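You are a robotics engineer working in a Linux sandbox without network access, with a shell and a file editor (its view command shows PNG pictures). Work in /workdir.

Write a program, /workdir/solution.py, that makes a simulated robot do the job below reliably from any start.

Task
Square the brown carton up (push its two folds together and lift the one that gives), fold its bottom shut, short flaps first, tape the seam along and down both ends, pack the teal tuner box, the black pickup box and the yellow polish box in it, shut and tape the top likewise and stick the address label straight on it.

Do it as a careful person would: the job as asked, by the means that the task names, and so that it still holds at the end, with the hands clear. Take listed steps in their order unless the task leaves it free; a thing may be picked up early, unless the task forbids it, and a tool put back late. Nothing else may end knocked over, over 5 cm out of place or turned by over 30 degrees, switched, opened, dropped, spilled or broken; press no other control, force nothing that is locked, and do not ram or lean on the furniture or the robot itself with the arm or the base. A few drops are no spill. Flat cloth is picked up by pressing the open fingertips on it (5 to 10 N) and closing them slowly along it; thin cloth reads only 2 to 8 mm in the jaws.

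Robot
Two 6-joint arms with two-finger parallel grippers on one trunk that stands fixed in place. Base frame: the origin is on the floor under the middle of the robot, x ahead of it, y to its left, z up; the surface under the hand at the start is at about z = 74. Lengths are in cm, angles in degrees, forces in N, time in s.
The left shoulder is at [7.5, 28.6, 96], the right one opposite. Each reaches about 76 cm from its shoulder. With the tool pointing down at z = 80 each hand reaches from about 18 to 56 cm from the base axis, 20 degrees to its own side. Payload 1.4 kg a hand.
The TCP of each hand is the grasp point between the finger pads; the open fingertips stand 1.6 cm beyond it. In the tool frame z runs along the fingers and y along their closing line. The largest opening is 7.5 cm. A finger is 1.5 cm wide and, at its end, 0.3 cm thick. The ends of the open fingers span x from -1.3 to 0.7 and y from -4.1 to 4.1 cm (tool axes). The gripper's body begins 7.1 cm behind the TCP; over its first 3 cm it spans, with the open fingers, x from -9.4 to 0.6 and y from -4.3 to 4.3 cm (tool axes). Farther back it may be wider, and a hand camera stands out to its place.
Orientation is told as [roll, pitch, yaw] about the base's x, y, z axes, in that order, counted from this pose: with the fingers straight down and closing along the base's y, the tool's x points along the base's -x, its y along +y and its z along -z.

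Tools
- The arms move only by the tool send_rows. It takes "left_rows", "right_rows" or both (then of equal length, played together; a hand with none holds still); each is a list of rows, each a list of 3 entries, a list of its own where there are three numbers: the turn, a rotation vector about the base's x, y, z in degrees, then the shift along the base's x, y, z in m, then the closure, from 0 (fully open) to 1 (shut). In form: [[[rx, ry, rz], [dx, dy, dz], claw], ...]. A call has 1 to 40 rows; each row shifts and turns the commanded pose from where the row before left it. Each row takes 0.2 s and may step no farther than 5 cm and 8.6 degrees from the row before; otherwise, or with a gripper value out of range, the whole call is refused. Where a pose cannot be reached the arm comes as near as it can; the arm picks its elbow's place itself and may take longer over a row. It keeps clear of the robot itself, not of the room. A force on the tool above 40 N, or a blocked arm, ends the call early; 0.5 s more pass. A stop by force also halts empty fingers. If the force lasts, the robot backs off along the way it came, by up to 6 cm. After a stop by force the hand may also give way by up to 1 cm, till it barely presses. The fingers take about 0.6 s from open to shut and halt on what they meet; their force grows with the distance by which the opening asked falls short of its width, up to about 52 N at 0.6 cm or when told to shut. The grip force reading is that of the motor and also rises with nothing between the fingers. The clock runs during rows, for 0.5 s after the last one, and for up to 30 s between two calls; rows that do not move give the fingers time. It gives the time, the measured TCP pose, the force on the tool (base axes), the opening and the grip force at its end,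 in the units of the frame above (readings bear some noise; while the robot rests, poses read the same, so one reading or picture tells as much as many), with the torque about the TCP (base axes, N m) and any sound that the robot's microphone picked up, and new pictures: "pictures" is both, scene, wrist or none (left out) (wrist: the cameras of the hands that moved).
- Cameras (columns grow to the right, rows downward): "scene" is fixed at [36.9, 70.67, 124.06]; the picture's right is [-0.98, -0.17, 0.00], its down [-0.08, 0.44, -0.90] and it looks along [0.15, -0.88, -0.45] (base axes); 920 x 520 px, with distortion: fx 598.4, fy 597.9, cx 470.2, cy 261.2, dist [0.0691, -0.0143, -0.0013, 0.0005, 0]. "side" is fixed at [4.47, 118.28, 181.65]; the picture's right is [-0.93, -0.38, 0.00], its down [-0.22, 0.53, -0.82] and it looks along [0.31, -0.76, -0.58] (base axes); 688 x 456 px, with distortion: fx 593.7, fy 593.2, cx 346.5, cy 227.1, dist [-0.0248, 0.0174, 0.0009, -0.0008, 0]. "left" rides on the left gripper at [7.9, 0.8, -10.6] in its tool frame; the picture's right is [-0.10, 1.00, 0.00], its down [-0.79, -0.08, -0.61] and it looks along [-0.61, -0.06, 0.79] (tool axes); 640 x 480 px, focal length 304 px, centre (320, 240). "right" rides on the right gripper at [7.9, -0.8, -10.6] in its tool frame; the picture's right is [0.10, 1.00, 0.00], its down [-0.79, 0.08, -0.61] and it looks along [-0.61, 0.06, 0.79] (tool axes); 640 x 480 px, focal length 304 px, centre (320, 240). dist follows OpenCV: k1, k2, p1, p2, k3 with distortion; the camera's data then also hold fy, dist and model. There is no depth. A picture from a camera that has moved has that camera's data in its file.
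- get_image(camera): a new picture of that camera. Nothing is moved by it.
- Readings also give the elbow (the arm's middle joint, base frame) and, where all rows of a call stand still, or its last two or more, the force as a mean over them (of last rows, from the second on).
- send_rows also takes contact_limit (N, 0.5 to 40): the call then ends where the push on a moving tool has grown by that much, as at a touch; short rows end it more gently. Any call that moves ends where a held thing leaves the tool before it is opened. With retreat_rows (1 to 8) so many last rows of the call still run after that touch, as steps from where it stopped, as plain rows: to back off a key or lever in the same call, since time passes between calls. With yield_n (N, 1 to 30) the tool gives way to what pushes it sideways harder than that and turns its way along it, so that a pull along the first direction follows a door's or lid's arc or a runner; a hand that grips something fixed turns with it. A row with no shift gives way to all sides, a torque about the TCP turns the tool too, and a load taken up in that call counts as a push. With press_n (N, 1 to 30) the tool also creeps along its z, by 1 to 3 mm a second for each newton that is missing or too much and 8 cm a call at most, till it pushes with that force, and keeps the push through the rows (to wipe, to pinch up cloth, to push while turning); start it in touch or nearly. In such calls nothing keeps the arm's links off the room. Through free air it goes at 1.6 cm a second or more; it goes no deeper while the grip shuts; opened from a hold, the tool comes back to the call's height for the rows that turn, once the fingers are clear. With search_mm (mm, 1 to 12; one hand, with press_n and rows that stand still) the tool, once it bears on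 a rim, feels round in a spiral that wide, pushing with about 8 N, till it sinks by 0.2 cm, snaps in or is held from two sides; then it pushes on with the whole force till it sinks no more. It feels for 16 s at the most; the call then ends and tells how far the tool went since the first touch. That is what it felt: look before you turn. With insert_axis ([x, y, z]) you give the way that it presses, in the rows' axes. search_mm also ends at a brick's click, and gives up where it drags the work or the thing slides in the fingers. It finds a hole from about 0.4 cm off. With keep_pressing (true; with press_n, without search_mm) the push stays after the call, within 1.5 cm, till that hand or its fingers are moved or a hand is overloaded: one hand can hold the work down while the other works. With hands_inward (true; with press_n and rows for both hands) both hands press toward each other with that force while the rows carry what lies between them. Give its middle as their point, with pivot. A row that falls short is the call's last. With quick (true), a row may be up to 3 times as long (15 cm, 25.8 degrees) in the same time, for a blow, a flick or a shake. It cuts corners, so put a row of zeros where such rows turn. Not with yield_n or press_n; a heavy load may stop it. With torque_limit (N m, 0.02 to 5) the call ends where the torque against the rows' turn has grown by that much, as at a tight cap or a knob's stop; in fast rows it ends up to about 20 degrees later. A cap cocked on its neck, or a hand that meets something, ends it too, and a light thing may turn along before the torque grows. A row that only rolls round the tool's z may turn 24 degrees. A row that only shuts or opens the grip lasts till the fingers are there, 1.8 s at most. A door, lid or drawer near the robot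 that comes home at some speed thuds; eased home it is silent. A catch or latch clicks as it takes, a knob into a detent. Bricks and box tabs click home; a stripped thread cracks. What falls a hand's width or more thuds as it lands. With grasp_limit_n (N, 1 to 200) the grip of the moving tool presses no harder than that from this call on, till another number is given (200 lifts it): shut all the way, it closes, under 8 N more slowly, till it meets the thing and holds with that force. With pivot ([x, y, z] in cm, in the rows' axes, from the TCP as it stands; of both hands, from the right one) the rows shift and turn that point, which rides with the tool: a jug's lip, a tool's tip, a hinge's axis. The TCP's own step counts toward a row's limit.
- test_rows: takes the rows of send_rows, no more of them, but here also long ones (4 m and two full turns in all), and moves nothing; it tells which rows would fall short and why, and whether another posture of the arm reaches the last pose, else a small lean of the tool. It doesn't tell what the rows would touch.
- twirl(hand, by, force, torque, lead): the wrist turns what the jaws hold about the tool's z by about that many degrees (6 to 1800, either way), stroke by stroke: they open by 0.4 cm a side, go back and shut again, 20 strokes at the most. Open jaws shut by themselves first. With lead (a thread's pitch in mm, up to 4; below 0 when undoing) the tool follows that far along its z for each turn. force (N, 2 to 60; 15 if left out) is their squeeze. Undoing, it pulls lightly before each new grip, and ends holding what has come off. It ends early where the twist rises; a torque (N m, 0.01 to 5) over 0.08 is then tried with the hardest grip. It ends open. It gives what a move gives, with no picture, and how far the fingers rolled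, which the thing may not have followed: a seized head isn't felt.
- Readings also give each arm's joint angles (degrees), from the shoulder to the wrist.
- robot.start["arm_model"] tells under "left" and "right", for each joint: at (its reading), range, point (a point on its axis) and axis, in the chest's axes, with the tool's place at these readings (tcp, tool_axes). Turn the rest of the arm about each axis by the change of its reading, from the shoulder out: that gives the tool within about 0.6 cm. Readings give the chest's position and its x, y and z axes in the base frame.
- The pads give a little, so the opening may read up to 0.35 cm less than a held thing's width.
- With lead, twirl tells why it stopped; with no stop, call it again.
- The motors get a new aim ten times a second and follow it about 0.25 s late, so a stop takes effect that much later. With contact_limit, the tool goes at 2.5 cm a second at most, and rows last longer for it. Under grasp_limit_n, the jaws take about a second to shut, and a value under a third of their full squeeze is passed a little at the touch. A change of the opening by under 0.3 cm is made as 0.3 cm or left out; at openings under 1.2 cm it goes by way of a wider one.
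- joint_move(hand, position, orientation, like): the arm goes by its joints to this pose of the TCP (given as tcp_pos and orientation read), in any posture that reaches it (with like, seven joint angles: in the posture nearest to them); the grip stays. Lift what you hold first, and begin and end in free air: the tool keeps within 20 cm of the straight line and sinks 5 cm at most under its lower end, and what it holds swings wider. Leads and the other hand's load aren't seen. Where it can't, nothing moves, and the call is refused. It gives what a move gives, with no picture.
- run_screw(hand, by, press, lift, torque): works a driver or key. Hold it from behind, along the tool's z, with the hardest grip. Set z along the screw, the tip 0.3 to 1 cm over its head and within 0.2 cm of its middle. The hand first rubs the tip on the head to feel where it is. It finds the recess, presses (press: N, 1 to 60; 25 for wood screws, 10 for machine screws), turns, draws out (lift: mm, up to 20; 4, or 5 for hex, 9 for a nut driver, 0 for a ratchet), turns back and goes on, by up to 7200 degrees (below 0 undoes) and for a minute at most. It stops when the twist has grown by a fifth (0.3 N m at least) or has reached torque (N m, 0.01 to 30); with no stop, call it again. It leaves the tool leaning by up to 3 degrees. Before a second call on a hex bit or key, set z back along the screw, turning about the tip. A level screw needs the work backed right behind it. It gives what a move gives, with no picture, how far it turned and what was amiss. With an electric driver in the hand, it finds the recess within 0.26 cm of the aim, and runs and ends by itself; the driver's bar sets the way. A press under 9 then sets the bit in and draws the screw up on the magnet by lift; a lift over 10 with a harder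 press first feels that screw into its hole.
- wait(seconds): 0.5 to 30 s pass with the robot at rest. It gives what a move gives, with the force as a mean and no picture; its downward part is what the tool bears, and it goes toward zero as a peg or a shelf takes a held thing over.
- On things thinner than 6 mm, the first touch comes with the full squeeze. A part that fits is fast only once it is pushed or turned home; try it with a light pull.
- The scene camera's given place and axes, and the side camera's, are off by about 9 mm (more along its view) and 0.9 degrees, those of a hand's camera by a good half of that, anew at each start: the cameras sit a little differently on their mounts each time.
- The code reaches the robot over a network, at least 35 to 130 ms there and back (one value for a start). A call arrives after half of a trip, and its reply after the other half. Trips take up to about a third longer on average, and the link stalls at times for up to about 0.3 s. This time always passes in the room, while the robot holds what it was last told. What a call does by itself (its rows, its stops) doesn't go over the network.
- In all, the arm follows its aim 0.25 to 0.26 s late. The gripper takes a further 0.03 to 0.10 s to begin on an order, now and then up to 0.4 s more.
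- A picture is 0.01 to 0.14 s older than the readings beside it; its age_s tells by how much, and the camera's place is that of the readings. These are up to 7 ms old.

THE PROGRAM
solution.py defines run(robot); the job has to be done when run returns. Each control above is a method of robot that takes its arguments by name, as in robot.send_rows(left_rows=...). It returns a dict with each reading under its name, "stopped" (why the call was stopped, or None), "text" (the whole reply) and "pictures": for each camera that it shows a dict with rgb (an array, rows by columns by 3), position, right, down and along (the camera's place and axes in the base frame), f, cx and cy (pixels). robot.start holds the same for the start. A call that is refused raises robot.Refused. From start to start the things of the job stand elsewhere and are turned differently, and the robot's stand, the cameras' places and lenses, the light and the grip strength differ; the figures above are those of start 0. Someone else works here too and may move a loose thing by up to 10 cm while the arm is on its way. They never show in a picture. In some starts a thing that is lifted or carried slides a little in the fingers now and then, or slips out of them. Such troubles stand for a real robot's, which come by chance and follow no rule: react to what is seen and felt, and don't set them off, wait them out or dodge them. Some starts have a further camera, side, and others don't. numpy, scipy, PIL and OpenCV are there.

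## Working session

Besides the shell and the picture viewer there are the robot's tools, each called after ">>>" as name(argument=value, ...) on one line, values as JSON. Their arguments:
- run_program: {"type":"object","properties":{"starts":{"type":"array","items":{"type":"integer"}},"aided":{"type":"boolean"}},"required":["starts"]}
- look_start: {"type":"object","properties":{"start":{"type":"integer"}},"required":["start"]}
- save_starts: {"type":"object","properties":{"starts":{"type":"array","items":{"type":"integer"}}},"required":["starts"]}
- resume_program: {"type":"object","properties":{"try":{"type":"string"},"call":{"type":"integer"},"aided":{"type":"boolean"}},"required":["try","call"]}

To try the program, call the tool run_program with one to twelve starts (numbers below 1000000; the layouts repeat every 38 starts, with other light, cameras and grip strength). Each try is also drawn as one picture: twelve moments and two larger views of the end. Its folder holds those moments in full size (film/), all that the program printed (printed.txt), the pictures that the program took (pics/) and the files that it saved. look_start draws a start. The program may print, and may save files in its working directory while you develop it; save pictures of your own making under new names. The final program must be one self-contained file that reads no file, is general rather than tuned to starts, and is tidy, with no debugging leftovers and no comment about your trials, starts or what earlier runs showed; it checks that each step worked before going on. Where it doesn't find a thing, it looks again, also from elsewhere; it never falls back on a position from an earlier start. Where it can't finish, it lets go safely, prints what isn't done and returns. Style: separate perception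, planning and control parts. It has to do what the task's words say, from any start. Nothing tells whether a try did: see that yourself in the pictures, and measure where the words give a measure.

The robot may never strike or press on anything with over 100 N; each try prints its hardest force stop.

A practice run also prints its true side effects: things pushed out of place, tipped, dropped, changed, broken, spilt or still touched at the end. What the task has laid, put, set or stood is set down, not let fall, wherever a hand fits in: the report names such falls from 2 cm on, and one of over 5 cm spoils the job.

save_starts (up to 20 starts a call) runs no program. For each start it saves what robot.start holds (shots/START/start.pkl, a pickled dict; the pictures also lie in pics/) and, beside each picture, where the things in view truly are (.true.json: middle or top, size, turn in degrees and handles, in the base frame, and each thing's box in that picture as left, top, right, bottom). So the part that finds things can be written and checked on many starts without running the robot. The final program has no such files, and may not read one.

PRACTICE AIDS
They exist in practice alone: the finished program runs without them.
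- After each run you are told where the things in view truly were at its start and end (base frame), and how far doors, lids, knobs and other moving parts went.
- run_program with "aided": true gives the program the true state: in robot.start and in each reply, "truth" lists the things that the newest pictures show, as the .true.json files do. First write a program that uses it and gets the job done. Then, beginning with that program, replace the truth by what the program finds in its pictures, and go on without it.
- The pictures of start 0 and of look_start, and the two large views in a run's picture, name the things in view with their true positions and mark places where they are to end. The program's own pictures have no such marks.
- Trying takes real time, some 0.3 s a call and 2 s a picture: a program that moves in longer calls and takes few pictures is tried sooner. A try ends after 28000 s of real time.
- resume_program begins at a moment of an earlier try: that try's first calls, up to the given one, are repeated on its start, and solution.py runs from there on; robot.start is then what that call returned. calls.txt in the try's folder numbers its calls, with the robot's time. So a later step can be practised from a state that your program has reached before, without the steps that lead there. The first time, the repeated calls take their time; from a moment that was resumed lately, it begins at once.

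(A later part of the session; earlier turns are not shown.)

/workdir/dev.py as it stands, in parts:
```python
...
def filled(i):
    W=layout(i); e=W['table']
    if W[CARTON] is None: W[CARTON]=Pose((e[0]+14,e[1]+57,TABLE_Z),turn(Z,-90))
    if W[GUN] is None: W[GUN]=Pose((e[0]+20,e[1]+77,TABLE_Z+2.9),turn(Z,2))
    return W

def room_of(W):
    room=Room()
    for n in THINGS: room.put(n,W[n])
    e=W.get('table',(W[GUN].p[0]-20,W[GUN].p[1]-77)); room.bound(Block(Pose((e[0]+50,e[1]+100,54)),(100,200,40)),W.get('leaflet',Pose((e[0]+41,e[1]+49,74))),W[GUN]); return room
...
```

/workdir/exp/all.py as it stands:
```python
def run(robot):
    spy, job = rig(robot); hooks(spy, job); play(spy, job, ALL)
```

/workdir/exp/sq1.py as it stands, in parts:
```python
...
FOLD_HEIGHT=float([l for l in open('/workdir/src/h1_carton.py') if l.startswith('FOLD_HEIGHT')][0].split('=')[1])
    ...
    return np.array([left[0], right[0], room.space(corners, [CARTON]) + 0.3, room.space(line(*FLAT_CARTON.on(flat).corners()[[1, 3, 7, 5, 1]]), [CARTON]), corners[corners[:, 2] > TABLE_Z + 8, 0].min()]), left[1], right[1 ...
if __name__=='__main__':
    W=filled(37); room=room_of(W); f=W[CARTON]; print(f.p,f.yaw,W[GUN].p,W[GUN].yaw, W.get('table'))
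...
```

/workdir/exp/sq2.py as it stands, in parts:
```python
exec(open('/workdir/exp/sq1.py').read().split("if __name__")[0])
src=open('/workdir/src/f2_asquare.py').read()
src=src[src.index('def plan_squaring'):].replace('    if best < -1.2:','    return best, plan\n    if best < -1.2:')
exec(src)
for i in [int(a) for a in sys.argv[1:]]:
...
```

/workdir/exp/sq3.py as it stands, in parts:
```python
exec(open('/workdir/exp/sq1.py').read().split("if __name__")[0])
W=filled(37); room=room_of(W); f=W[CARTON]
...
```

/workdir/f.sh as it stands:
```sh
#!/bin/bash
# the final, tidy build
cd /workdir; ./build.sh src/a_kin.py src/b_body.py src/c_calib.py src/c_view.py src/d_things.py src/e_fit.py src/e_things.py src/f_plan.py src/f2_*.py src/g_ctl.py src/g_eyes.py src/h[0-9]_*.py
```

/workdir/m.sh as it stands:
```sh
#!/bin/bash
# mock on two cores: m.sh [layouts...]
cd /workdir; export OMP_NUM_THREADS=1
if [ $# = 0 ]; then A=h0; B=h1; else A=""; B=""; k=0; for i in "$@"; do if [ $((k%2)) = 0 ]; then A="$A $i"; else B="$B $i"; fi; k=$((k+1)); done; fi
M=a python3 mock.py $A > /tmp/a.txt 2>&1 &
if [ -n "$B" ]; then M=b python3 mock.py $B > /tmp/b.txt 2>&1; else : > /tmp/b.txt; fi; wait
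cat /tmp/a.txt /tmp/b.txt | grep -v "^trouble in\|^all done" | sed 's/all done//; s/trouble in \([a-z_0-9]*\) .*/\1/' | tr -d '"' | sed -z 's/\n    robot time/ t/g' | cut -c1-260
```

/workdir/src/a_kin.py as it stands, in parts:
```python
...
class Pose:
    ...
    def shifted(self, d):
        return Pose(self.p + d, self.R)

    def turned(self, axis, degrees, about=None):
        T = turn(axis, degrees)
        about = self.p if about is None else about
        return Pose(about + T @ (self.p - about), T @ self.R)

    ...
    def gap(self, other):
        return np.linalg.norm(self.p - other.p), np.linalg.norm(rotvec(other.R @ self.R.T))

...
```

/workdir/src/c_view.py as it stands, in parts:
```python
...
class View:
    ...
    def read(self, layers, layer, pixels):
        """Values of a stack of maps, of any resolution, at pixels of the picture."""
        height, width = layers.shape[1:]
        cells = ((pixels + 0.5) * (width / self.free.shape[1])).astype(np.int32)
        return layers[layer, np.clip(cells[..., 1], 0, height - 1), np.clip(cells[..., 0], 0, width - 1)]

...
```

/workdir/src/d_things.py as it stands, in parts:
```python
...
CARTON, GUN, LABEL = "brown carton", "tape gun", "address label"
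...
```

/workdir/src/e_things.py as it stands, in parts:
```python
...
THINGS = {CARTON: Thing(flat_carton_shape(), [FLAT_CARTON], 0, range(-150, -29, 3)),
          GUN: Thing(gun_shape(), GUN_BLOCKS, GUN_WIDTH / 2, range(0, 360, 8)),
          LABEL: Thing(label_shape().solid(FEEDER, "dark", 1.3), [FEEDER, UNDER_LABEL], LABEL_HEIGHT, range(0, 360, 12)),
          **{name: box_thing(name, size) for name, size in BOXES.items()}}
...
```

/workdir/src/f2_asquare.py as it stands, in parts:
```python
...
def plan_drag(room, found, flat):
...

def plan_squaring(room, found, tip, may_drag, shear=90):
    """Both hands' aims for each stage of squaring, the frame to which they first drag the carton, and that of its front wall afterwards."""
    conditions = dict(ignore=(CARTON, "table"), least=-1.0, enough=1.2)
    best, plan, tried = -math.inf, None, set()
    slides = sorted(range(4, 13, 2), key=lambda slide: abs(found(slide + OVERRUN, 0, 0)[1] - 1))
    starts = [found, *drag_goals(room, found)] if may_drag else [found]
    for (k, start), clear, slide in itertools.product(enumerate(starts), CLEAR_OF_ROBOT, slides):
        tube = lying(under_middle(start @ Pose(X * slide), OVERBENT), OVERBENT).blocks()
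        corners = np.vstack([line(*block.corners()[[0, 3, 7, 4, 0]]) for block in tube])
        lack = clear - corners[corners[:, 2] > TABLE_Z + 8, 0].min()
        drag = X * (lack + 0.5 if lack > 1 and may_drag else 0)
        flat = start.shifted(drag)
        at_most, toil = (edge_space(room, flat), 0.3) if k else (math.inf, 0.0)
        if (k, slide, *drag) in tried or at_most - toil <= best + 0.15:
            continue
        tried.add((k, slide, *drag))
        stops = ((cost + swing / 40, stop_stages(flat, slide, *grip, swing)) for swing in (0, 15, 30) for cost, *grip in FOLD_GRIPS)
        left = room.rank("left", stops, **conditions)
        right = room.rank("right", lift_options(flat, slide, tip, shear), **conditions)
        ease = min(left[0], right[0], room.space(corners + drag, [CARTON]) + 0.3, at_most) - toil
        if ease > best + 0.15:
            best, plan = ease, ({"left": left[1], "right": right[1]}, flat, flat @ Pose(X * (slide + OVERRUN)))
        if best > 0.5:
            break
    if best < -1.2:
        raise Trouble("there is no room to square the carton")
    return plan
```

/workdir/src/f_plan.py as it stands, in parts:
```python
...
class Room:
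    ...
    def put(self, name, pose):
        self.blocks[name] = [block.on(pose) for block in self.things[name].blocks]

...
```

```bash
cd /workdir && grep -H "meet the other" runs/09[4-9]_start*/log.txt runs/10[0-2]_start*/log.txt | cut -c1-330; sed -n '/^def taping_strokes/,/^def /p' src/f2_gun.py; sed -n '/    def stroke/,/^    def tape/p' src/h3_taping.py
```

```text
runs/097_start104/log.txt:#149 t298 l [ 25.6 -11.9 115.8] F7 g2.18 w 89.5  left hand out of reach, approached as far as the arm can: row 28 (row 28: the arm would meet the other arm; short by 1.1 cm and 0.0 degrees)
runs/097_start104/log.txt:#169 t331 l [ 26.9 -12.7 116. ] F2 g2.18 w 89.5  left hand out of reach, approached as far as the arm can: row 23 (row 23: the arm would meet the other arm; short by 2.9 cm and 0.0 degrees)
runs/097_start104/log.txt:#189 t362 l [ 26.  -12.2 115.6] F4 g2.18 w 89.5  left hand out of reach, approached as far as the arm can: row 27 (row 27: the arm would meet the other arm; short by 0.9 cm and 0.0 degrees)
runs/097_start104/log.txt:#209 t396 l [ 26.4 -12.2 116.2] F3 g2.18 w 89.5  left hand out of reach, approached as far as the arm can: row 35 (row 35: the arm would meet the other arm; short by 3.1 cm and 0.0 degrees)
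runs/097_start104/log.txt:#229 t429 l [ 25.6 -12.1 114.3] F5 g2.18 w 89.4  left hand out of reach, approached as far as the arm can: row 37 (row 37: the arm would meet the other arm; short by 0.7 cm and 1.0 degrees)
runs/097_start104/log.txt:#248 t459 l [ 26.8 -12.9 114.2] F7 g2.18 w 89.4  left hand out of reach, approached as far as the arm can: row 26 (row 26: the arm would meet the other arm; short by 1.5 cm and 2.0 degrees)
runs/097_start104/log.txt:#287 t531 l [ 26.2 -13.6 113.8] F2 g2.18 w 89.7  left hand out of reach, approached as far as the arm can: row 22 (row 22: the arm would meet the other arm; short by 0.4 cm and 0.0 degrees)
runs/097_start104/log.txt:#289 t533 l [ 26.2 -13.6 113.8] F3 g2.18 w 89.7  left hand out of reach, approached as far as the arm can: row 1 (row 1: the arm would meet the other arm; short by 1.4 cm and 0.0 degrees)
runs/097_start104/log.txt:#308 t567 l [ 24.7 -11.7 117.7] F4 g2.18 w 89.7  left hand out of reach, approached as far as the arm can: row 24 (row 24: the arm would meet the other arm; short by 2.1 cm and 0.0 degrees)
runs/097_start104/log.txt:#374 t681 l [ 28.1 -13.7 113.7] F4 g2.18 w 89.9  left hand out of reach, approached as far as the arm can: row 32 (row 32: the arm would meet the other arm; short by 0.4 cm and 1.0 degrees)
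runs/097_start104/log.txt:#394 t715 l [ 28.1 -13.6 114.3] F7 g2.18 w 89.9  left hand out of reach, approached as far as the arm can: row 39 (row 39: the arm would meet the other arm; short by 0.9 cm and 1.0 degrees)
runs/097_start110/log.txt:#175 t334 l [ 25.4 -12.5 113.7] F6 g2.2 w 90.5  left hand out of reach, approached as far as the arm can: row 1 (row 1: the arm would meet the other arm; short by 0.5 cm and 2.0 degrees)
runs/097_start110/log.txt:#232 t440 l [ 28.  -13.8 114.5] F3 g2.2 w 89.9  left hand out of reach, approached as far as the arm can: row 1 (row 1: the arm would meet the other arm; short by 0.3 cm and 3.0 degrees)
runs/097_start93/log.txt:#192 t384 l [ 28.2  -8.9 113.6] F7 g2.17 w 90.7  left hand out of reach, approached as far as the arm can: row 30 (row 30: the arm would meet the other arm; short by 0.4 cm and 0.0 degrees)
runs/097_start93/log.txt:#213 t422 l [ 28.2  -9.  113.6] F7 g2.17 w 90.7  left hand out of reach, approached as far as the arm can: row 26 (row 26: the arm would meet the other arm; short by 0.5 cm and 0.0 degrees)
runs/097_start93/log.txt:#237 t461 l [ 28.7  -9.1 113.5] F6 g2.17 w 90.7  left hand out of reach, approached as far as the arm can: row 1 (row 1: the arm would meet the other arm; short by 0.8 cm and 2.0 degrees)
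runs/097_start97/log.txt:#177 t341 l [ 25.1 -10.4 116. ] F7 g2.18 w 89.9  left hand out of reach, approached as far as the arm can: row 3 (row 3: the arm would meet the other arm; short by 0.5 cm and 0.0 degrees)
runs/097_start97/log.txt:#178 t342 l [ 25.1 -10.4 116. ] F6 g2.18 w 89.9  left hand out of reach, approached as far as the arm can: row 1 (row 1: the arm would meet the other arm; short by 1.3 cm and 2.0 degrees)
runs/097_start97/log.txt:#179 t343 l [ 25.1 -10.4 116. ] F6 g2.18 w 89.9  left hand out of reach, approached as far as the arm can: row 1 (row 1: the arm would meet the other arm; short by 1.2 cm and 0.0 degrees)
runs/100_start101/log.txt:#168 t317 l [ 32.9  -8.1 114.6] F3 g2.18 r [44.8  1.  92.6] F13 g3.83 w 89.1  left hand out of reach, approached as far as the arm can: row 5 (row 5: the arm would meet the other arm; short by 1.5 cm and 3.0 degrees) heard: rip
def taping_strokes(carton, grasp=TAPING_GRASP):
    """The aims of the strokes that lay the tape up the right wall, along the seam and down the left wall, and cut it.
    The gun comes to a high carton from the side, under the other arm, and to a low one from above, clear of the robot's chest."""
    end, top, press = WALL_HALF[0] + CARD / 2 + ROLLER_RADIUS, SHUT_HEIGHT + ROLLER_RADIUS, TAPE_FORCE
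    coming = [(-end - 3, 0.6, 88)] if carton.below == OPEN_HEIGHT else [(-end - 2.5, 6.5, 88), (-end - 1.0, 3.0, 88)]
    strokes = {"near": coming + [(-end - 0.6, 0.6, 88)],
               "start": [(-end, 0.6, 88, press)],
               "up": [(-end, 0.2, 88, press), (-end, 4.4, 88, press)],
               "over": [(-end - 0.4, 4.4, 88), (-end - 0.4, top + 1.5, 88), (-9.3, top + 1.2, 88)],
               "land": [(-9.3, top, 88), (-9.3, top, 88, 0, -press)],
               "on": [(-6.8, top, 86, 0, -press - 1)],
               "along": [(-1, top, 68, 0, -press - 1), (5, top, 52, 0, -press), (9.9, top, 42, 0, -press)],
               "beyond": [(9.9, top + 0.7, 42), (end + 0.9, top + 0.7, 38), (end + 0.8, 4.2, 36)],
               "meet": [(end, 4.2, 36), (end, 4.2, 36, -press)],
               "down": [(end, 0.3, 36, -press)],
               "cut": [(end, -0.7, 38, -4), (end, -0.7, 58, -4), (end + 3, -0.2, 52)],
               "cut again": [(end + 0.5, 0.3, 46), (end, 0.3, 46, -5), (end, 0.3, 62, -5), (end + 3, 0.3, 52)]}
    return {name: [roller_aim(carton, grasp, *station) for station in stations] for name, stations in strokes.items()}


def bracing(push):
    def stroke(self, aims, strict=True):
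        """Takes the roller through some aims, the right hand bracing the carton. Returns whether tape was heard to unroll."""
        arms, earlier = self.arms, len(self.arms.sounds)
        braces = [arms.aim["right"].changed(push=bracing(aim.push)) for aim in aims]
        arms.move({"left": aims, "right": braces}, 0.7)
        if strict and np.linalg.norm(arms.miss("left")) > 2.8:
            raise Trouble("the roller has left its track")
        return "rip" in arms.sounds[earlier:]

    def tape(self, aside):
```

```bash
cd /workdir && grep -n "^#16[3-9] \|hold ease\|stroke miss" runs/100_start101/log.txt | head -16 | cut -c1-260; sed -n '/^def hold_options/,/^def plan_work_place/p' src/f2_gun.py | head -90; grep -n "^def " src/f2_gun.py; grep -h "hold ease" runs/100_start*/log.txt runs/099_start*/log.txt | awk '{printf "%s/%s ", $3,$5}'
```

```text
137:   hold ease 1.23 lean 48
177:#163 t308 l [ 29.5 -10.3 108.5] F4 g2.18 w 89.1 
178:#164 t308 l [ 29.6 -10.3 108.3] F4 g2.18 w 89.1 
179:#165 t310 l [ 30.9  -9.4 108.3] F9 g2.18 r [44.1  0.4 92.2] F21 g3.83 w 89.1 
180:   stroke miss [ 1.2  0.1 -0.1] R [-0.8  0.1 -0. ] felt [6.  6.8 4.8]
181:#166 t312 l [ 30.9  -9.4 112. ] F8 g2.18 r [44.   0.5 92.2] F21 g3.83 w 89.1  heard: rip, rip
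182:   stroke miss [ 1.1  0.2 -0.2] R [-0.8  0.3 -0. ] felt [6.4 2.6 1.9]
183:#167 t316 l [ 33.1  -8.1 115.4] F3 g2.18 r [44.8  1.  92.6] F13 g3.83 w 89.1 
184:   stroke miss [ 0.2 -0.1 -0.1] R [-0.2  0.2 -0.1] felt [-0.3  4.2  2.6]
185:#168 t317 l [ 32.9  -8.1 114.6] F3 g2.18 r [44.8  1.  92.6] F13 g3.83 w 89.1  left hand out of reach, approached as far as the arm can: row 5 (row 5: the arm would meet the other arm; short by 1.5 cm and 3.0 degrees) heard: rip
223:   hold ease 1.62 lean 48
250:   stroke miss [ 1.   0.2 -0. ] R [-0.9 -0.2 -0.3] felt [ 7.  -4.3 -3.1]
252:   stroke miss [ 1.   0.2 -0.3] R [-0.8 -0.2 -0.3] felt [6.5 4.1 3.1]
254:   stroke miss [-0.1  0.  -0.1] R [-0.2 -0.4 -0.2] felt [0.1 2.  1.3]
256:   stroke miss [-0.3 -0.1  0.2] R [-0.2 -0.4 -0.2] felt [ 0.2  5.7 -4.4]
258:   stroke miss [-0.7 -0.2  0. ] R [-0.2 -0.4 -0.2] felt [ 0.9  2.9 -7.5]
5:def handle_grasp(along, pitch, camera):
18:def gun_load(grasp):
22:def carried_gun(grasp):
27:def swing_poses(start, goal, count=6):
33:def swing_options(poses):
41:def plan_swing(room, start, goals, other):
55:def plan_freeing(room, gun, parks, other):
70:def taking_aims(gun, grasp=TAPING_GRASP):
75:def taking_ease(room, gun, grasp=TAPING_GRASP):
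79:def park_worth(room, table, gun):
85:def plan_parks(room, table):
90:def gun_on(carton, along, height, handle, tilt):
97:def roller_aim(carton, grasp, along, height, handle, ahead=0.0, up=0.0):
104:def taping_strokes(carton, grasp=TAPING_GRASP):
124:def bracing(push):
129:def gun_sweep(strokes, *names):
133:def rank_hold(room, carton, far):
141:def plan_hold(room, carton, far):
155:def plan_work_place(room, table, below):
1.17/48 1.21/48 1.23/48 1.62/48 1.22/48 1.57/48 1.88/48 1.24/48 1.46/48 1.77/48 1.76/48 1.27/48 1.7/48 0.5/54 1.52/48 1.43/48 1.03/48 1.88/48 0.99/48 1.65/48 1.46/48 1.88/48 1.43/48 1.88/48 0.64/54 1.15/48 1.4/48 1.27/48 1.21/48 1.3/48 1.17/48 1.86/48 1.34/48 1.51/48 1.08/48 1.85/48 1.09/48 1.88/48 1.15/48 1.88/48 2.06/48 
```

```bash
cd /workdir && sed -n 124,175p src/f2_gun.py; sed -n '/^def hold_/,/^def /p' src/f2_flaps.py | head -40; sed -n 70,100p src/h2_folding.py; sed -n '/^class Posture/,/^class \|^def /p' src/b_body.py
```

```text
def bracing(push):
    """The push of the hand on the flaps that keeps the carton in place against the roller's."""
    return -Z * (HOLD_FORCE + 0.6 * np.linalg.norm(push[:2])) - push * vec(0.65, 0.65, 0)


def gun_sweep(strokes, *names):
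    return Sweep([aim.posture("left", gun_load(TAPING_GRASP)) for name in names for aim in strokes[name]])


def rank_hold(room, carton, far):
    """The ease with which the right hand holds the flaps down, clear of the gun's first strokes, and its aims for that."""
    strokes, stations = taping_strokes(carton), hold_stations(far)
    touched = [carton.blocks(90, np.add(angles, 8)) for _, angles, _ in stations[:1] + stations + stations[-1:]]
    others = [None] * len(stations) + [gun_sweep(strokes, "near", "up", "over", "on"), gun_sweep(strokes, "on")]
    return room.rank("right", hold_options(carton, stations), others, ignore=[CARTON], touched=touched, least=0.0, enough=2.5)


def plan_hold(room, carton, far):
    """The right hand's aims that hold the flaps down and those that make way, clear of the left hand's strokes with the gun."""
    strokes, hold = taping_strokes(carton), rank_hold(room, carton, far)[1]
    if hold is None or min(aim.margin("left") for aims in strokes.values() for aim in aims) < 3:
        raise Trouble("the carton stands where it cannot be taped")
    others = [gun_sweep(strokes, "on")] * 2 + [gun_sweep(strokes, "along", "beyond", "down", "cut")]
    return hold[:-1], hold[-1:] + room.choose("right", aside_options(carton, hold[-1]), others, ignore=[CARTON], least=0.0, enough=3.0)


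WORK_PLACES = ((43.5, -1, 38), (41, -1, 38), (41, 2, 38), (43.5, -4, 36), (43.5, 2, 41), (41, 5, 39), (39.5, 2, 39), (39.5, -1, 39),
               (41, 0.5, 41), (41, -0.5, 42), (40.3, 0.5, 42))
FOLDING_DRIFT = Pose((-1.2, 0, 0), turn(Z, -2))


def plan_work_place(room, table, below):
    """The level frame at which a carton of some height is folded and taped: well on the table, with room to take the gun,
    for its strokes and for the hand that holds the flaps."""
    def worth(frame):
        carton, folded = standing(frame, below), standing(frame @ FOLDING_DRIFT, below)
        then, aims = room.having(CARTON, [carton.hull(SHUT_HEIGHT)]), sum(taping_strokes(carton).values(), [])
        return min(min(room.clearance(aim.posture("left", gun_load(TAPING_GRASP)), ignore=(GUN, CARTON, "table")) for aim in aims),
                   room.space(outline(carton.hull()), [CARTON]) / 2 + 0.5, -table.distances(frame.p - Z * 19) - 8.5,
                   max(park_worth(then, table, gun) for gun in PARKS) + 0.5, rank_hold(room, folded, 48)[0] + 0.7, 2.0)

    return max((Pose((x, y, TABLE_Z), turn(Z, heading)) for x, y, heading in WORK_PLACES), key=worth)
def hold_stations(far):
    """How far the hand has turned, the angles of the near and the far flap, and the force, while both are pressed down."""
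    springy = far < TAPED_DOWN
    return (0, (48, np.clip(far, 28, 48)), 0.0), (0, (62, 54), 4.0 * springy), (0.4, (77, 73), 9.0 * springy), (1, (90, 90), HOLD_FORCE)


def hold_options(carton, stations):
        arms, carton = self.arms, self.eyes.standing(FAR_BENT, hands=["left"])
        near = plan_near_flap(self.room, carton, far[5:])
        arms.travel("left", near[0])
        arms.move({"left": near[1]}, 1.2)
        arms.settle("left")
        against = [far[5].changed(push=far[5].push - aim.push * vec(0.9, 0.9, 0)) for aim in near[2:]]
        arms.move({"left": near[2:], "right": against}, 0.8)
        pin = near[-1].closed_on_point(1.0).changed(push=-Z * 11)
        arms.move({"left": pin}, 0.8)
        arms.move({"right": far[6:]}, 0.8, rest=15)
        arms.move({"right": [aim.away(0) for aim in (far[8], far[7], far[4].changed(gap=3.5))]}, 1.0)
        arms.withdraw("right", 5)
        arms.move({"left": [near[-1]] + [aim.away(0) for aim in near[7:4:-1]] + [near[5].away(Z * 4 + carton.pose.R[:, 1] * 2)]}, 1.2)

    def hold_down(self, taped):
        """Leaves the right hand pressing on the seam, which may bear some tape. Returns its aims for moving beside it."""
        arms = self.arms
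        hold, aside = plan_hold(self.room, self.eyes.carton, max(self.eyes.flaps[1, 1], 48 * taped))
        arms.rest("left")
        arms.travel("right", hold[0])
        arms.settle("right")
        arms.move({"right": hold[1:]}, 0.8)
        before = self.eyes.carton.pose
        shift, spin = before.gap(self.eyes.standing(SHUT, hands=["left"]).pose)
        held_up = arms.miss("right")[2] > 1.2 or np.linalg.norm(arms.miss("right")) > 2.4
        if held_up or shift > 1.5 or spin > 6 or not taped and self.eyes.flaps[1].min() < 65:
            raise Trouble("the flaps do not go down")
        self.eyes.shut()
        return aside
class Posture:
    """An arm at given joint angles: its outline, and balls that fill it."""

    def __init__(self, hand, q, gap, load=None):
        self.hand, self.q = hand, q
        shoulder, elbow, wrist, centre, self.tool = arm_points(hand, q)
        forearm = Pose(elbow, turn(Z, -SIDE[hand] * q[0]) @ turn(Y, q[1] + q[2]))
        link = Pose(wrist, forearm.R @ turn(Y, q[3]))
        links = np.vstack([placed(FOREARM_BULK, forearm), placed(WRIST_BULK, link)])
        fingers = FINGER_OUTLINE[:, :3] + np.outer(FINGER_OUTLINE[:, 3], Y * gap)
        points = self.tool(np.vstack([fingers, HOUSING]))
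        load = np.zeros((0, 4)) if load is None else load
        hand_balls, load = placed(HAND_BULK, self.tool), placed(load, self.tool)
        self.upper_arm = np.array([(*(shoulder + (elbow - shoulder) * t), 4.0) for t in np.linspace(-0.2, 0.9, 9)])
        self.outline = np.vstack([np.column_stack([points, np.zeros(len(points))]), links, load])
        self.front = np.vstack([np.column_stack([points[:len(fingers)], np.full(len(fingers), 0.1)]), hand_balls, load])
        self.bulk = np.vstack([self.front, links, self.upper_arm])


class Sweep:
```

```bash
cd /workdir && cat > exp/sq4.py <<'EOF'
exec(open('/workdir/exp/sq1.py').read().split("if __name__")[0])
src=open('/workdir/src/f2_asquare.py').read()
exec(src[src.index('def plan_squaring'):].replace('    if best < -1.2:','    return best, plan\n    if best < -1.2:'))
rng=np.random.default_rng(int(sys.argv[1]))
for i in [int(a) for a in sys.argv[1:]]:
    res=[]
    for n in range(5):
        W=filled(i); W={k:(v.shifted((*rng.normal(0,.3,2),0)) if k in THINGS else v) for k,v in W.items()}
        f=W[CARTON]=W[CARTON].shifted((*rng.normal(0,.7,2),0)).turned(Z,rng.normal(0,2)); room=room_of(W); drags=0
        for k in range(5):
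            best,plan=plan_squaring(room,f,FOLD_HEIGHT,k<4)
            if plan is None or f.gap(plan[1])[0]<=0.5: break
            try: plan_drag(room,f,plan[1])
            except Trouble: drags=99; break
            drags+=1; f=plan[1].shifted((*rng.normal(0,.4,2),0)).turned(Z,rng.normal(0,1)); room.put(CARTON,f)
        res.append(f'{best:.1f}/{drags}')
        if best<0.2 or drags>1: res[-1]+='!'
    if any('!' in r for r in res) or i in (13,14,19,23,32,37): print(i,*res,flush=True)
EOF
export OMP_NUM_THREADS=1; (python3 exp/sq4.py $(seq 0 2 37) > /tmp/s1.txt 2>&1 &  python3 exp/sq4.py $(seq 1 2 37) > /tmp/s2.txt 2>&1; wait); cat /tmp/s1.txt /tmp/s2.txt; ./b.sh exp/e41.py exp/all.py; WHY=1 ./m.sh 13 14 19 23 32 37; ./f.sh
```

```text
8 0.3/0 0.7/0 0.6/0 0.4/0 -0.0/0!
14 1.2/1 1.1/1 0.7/1 1.1/1 1.2/1
32 0.6/2! 0.5/1 0.8/1 0.6/1 0.4/1
13 1.2/1 1.2/1 0.8/0 1.1/1 1.2/1
19 0.6/1 1.2/1 1.0/0 0.9/1 1.2/1
21 0.8/1 0.9/1 0.1/1! 1.0/1 0.5/1
23 0.8/0 1.2/1 0.9/0 1.2/1 1.2/1
37 0.6/1 1.0/1 1.2/1 1.1/1 1.2/1
13  t 695 cpu 39 []
19  t 696 cpu 41 []
32  t 713 cpu 49 []
14  t 691 cpu 42 []
23  t 704 cpu 44 []
37  t 695 cpu 40 []
```

```bash
cd /workdir && ls bak | tail -5 && wc -l solution.py && diff bak/solution103.py solution.py
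```

```text
src095
src096
src098
src100
src103
3184 solution.py
1294a1295,1306
> def drag_goals(room, found):
>     """Frames nearer the middle of the arms' reach to which the flat carton can be drawn without pushing other things along."""
>     for share, y in itertools.product((0.5, 0.8), (5, 8, 11, 14)):
>         goal = found.toward(Pose((43, y, TABLE_Z), turn(Z, -85)), share)
>         if min(edge_space(room, found.toward(goal, 0.5)), edge_space(room, goal)) > -0.9:
>             yield goal
> 
> 
> def edge_space(room, flat):
>     return room.space(line(*FLAT_CARTON.on(flat).corners()[[1, 3, 7, 5, 1]]), [CARTON])
> 
> 
1300,1301c1312,1313
<     homeward = found.toward(Pose((43, 5, TABLE_Z), turn(Z, -85)), 0.5)
<     for start, clear, slide in itertools.product([found, homeward][:1 + may_drag], CLEAR_OF_ROBOT, slides):
---
>     starts = [found, *drag_goals(room, found)] if may_drag else [found]
>     for (k, start), clear, slide in itertools.product(enumerate(starts), CLEAR_OF_ROBOT, slides):
1306,1308d1317
<         if (start is found, slide, *drag) in tried:
<             continue
<         tried.add((start is found, slide, *drag))
1309a1319,1322
>         at_most, toil = (edge_space(room, flat), 0.3) if k else (math.inf, 0.0)
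>         if (k, slide, *drag) in tried or at_most - toil <= best + 0.15:
>             continue
>         tried.add((k, slide, *drag))
1313,1315c1326
<         ease = min(left[0], right[0], room.space(corners + drag, [CARTON]) + 0.3)
<         if start is not found:
<             ease = min(ease, room.space(line(*FLAT_CARTON.on(flat).corners()[[1, 3, 7, 5, 1]]), [CARTON])) - 0.3
---
>         ease = min(left[0], right[0], room.space(corners + drag, [CARTON]) + 0.3, at_most) - toil
```

```bash
cd /workdir && cp solution.py bak/solution107.py && rm -rf bak/src107 && cp -r src bak/src107 && python3 keyviews.py 106 182 183 184 185 186 187 188 190 191; ls pics/key182.png
```

```text
pics/key182.png
```

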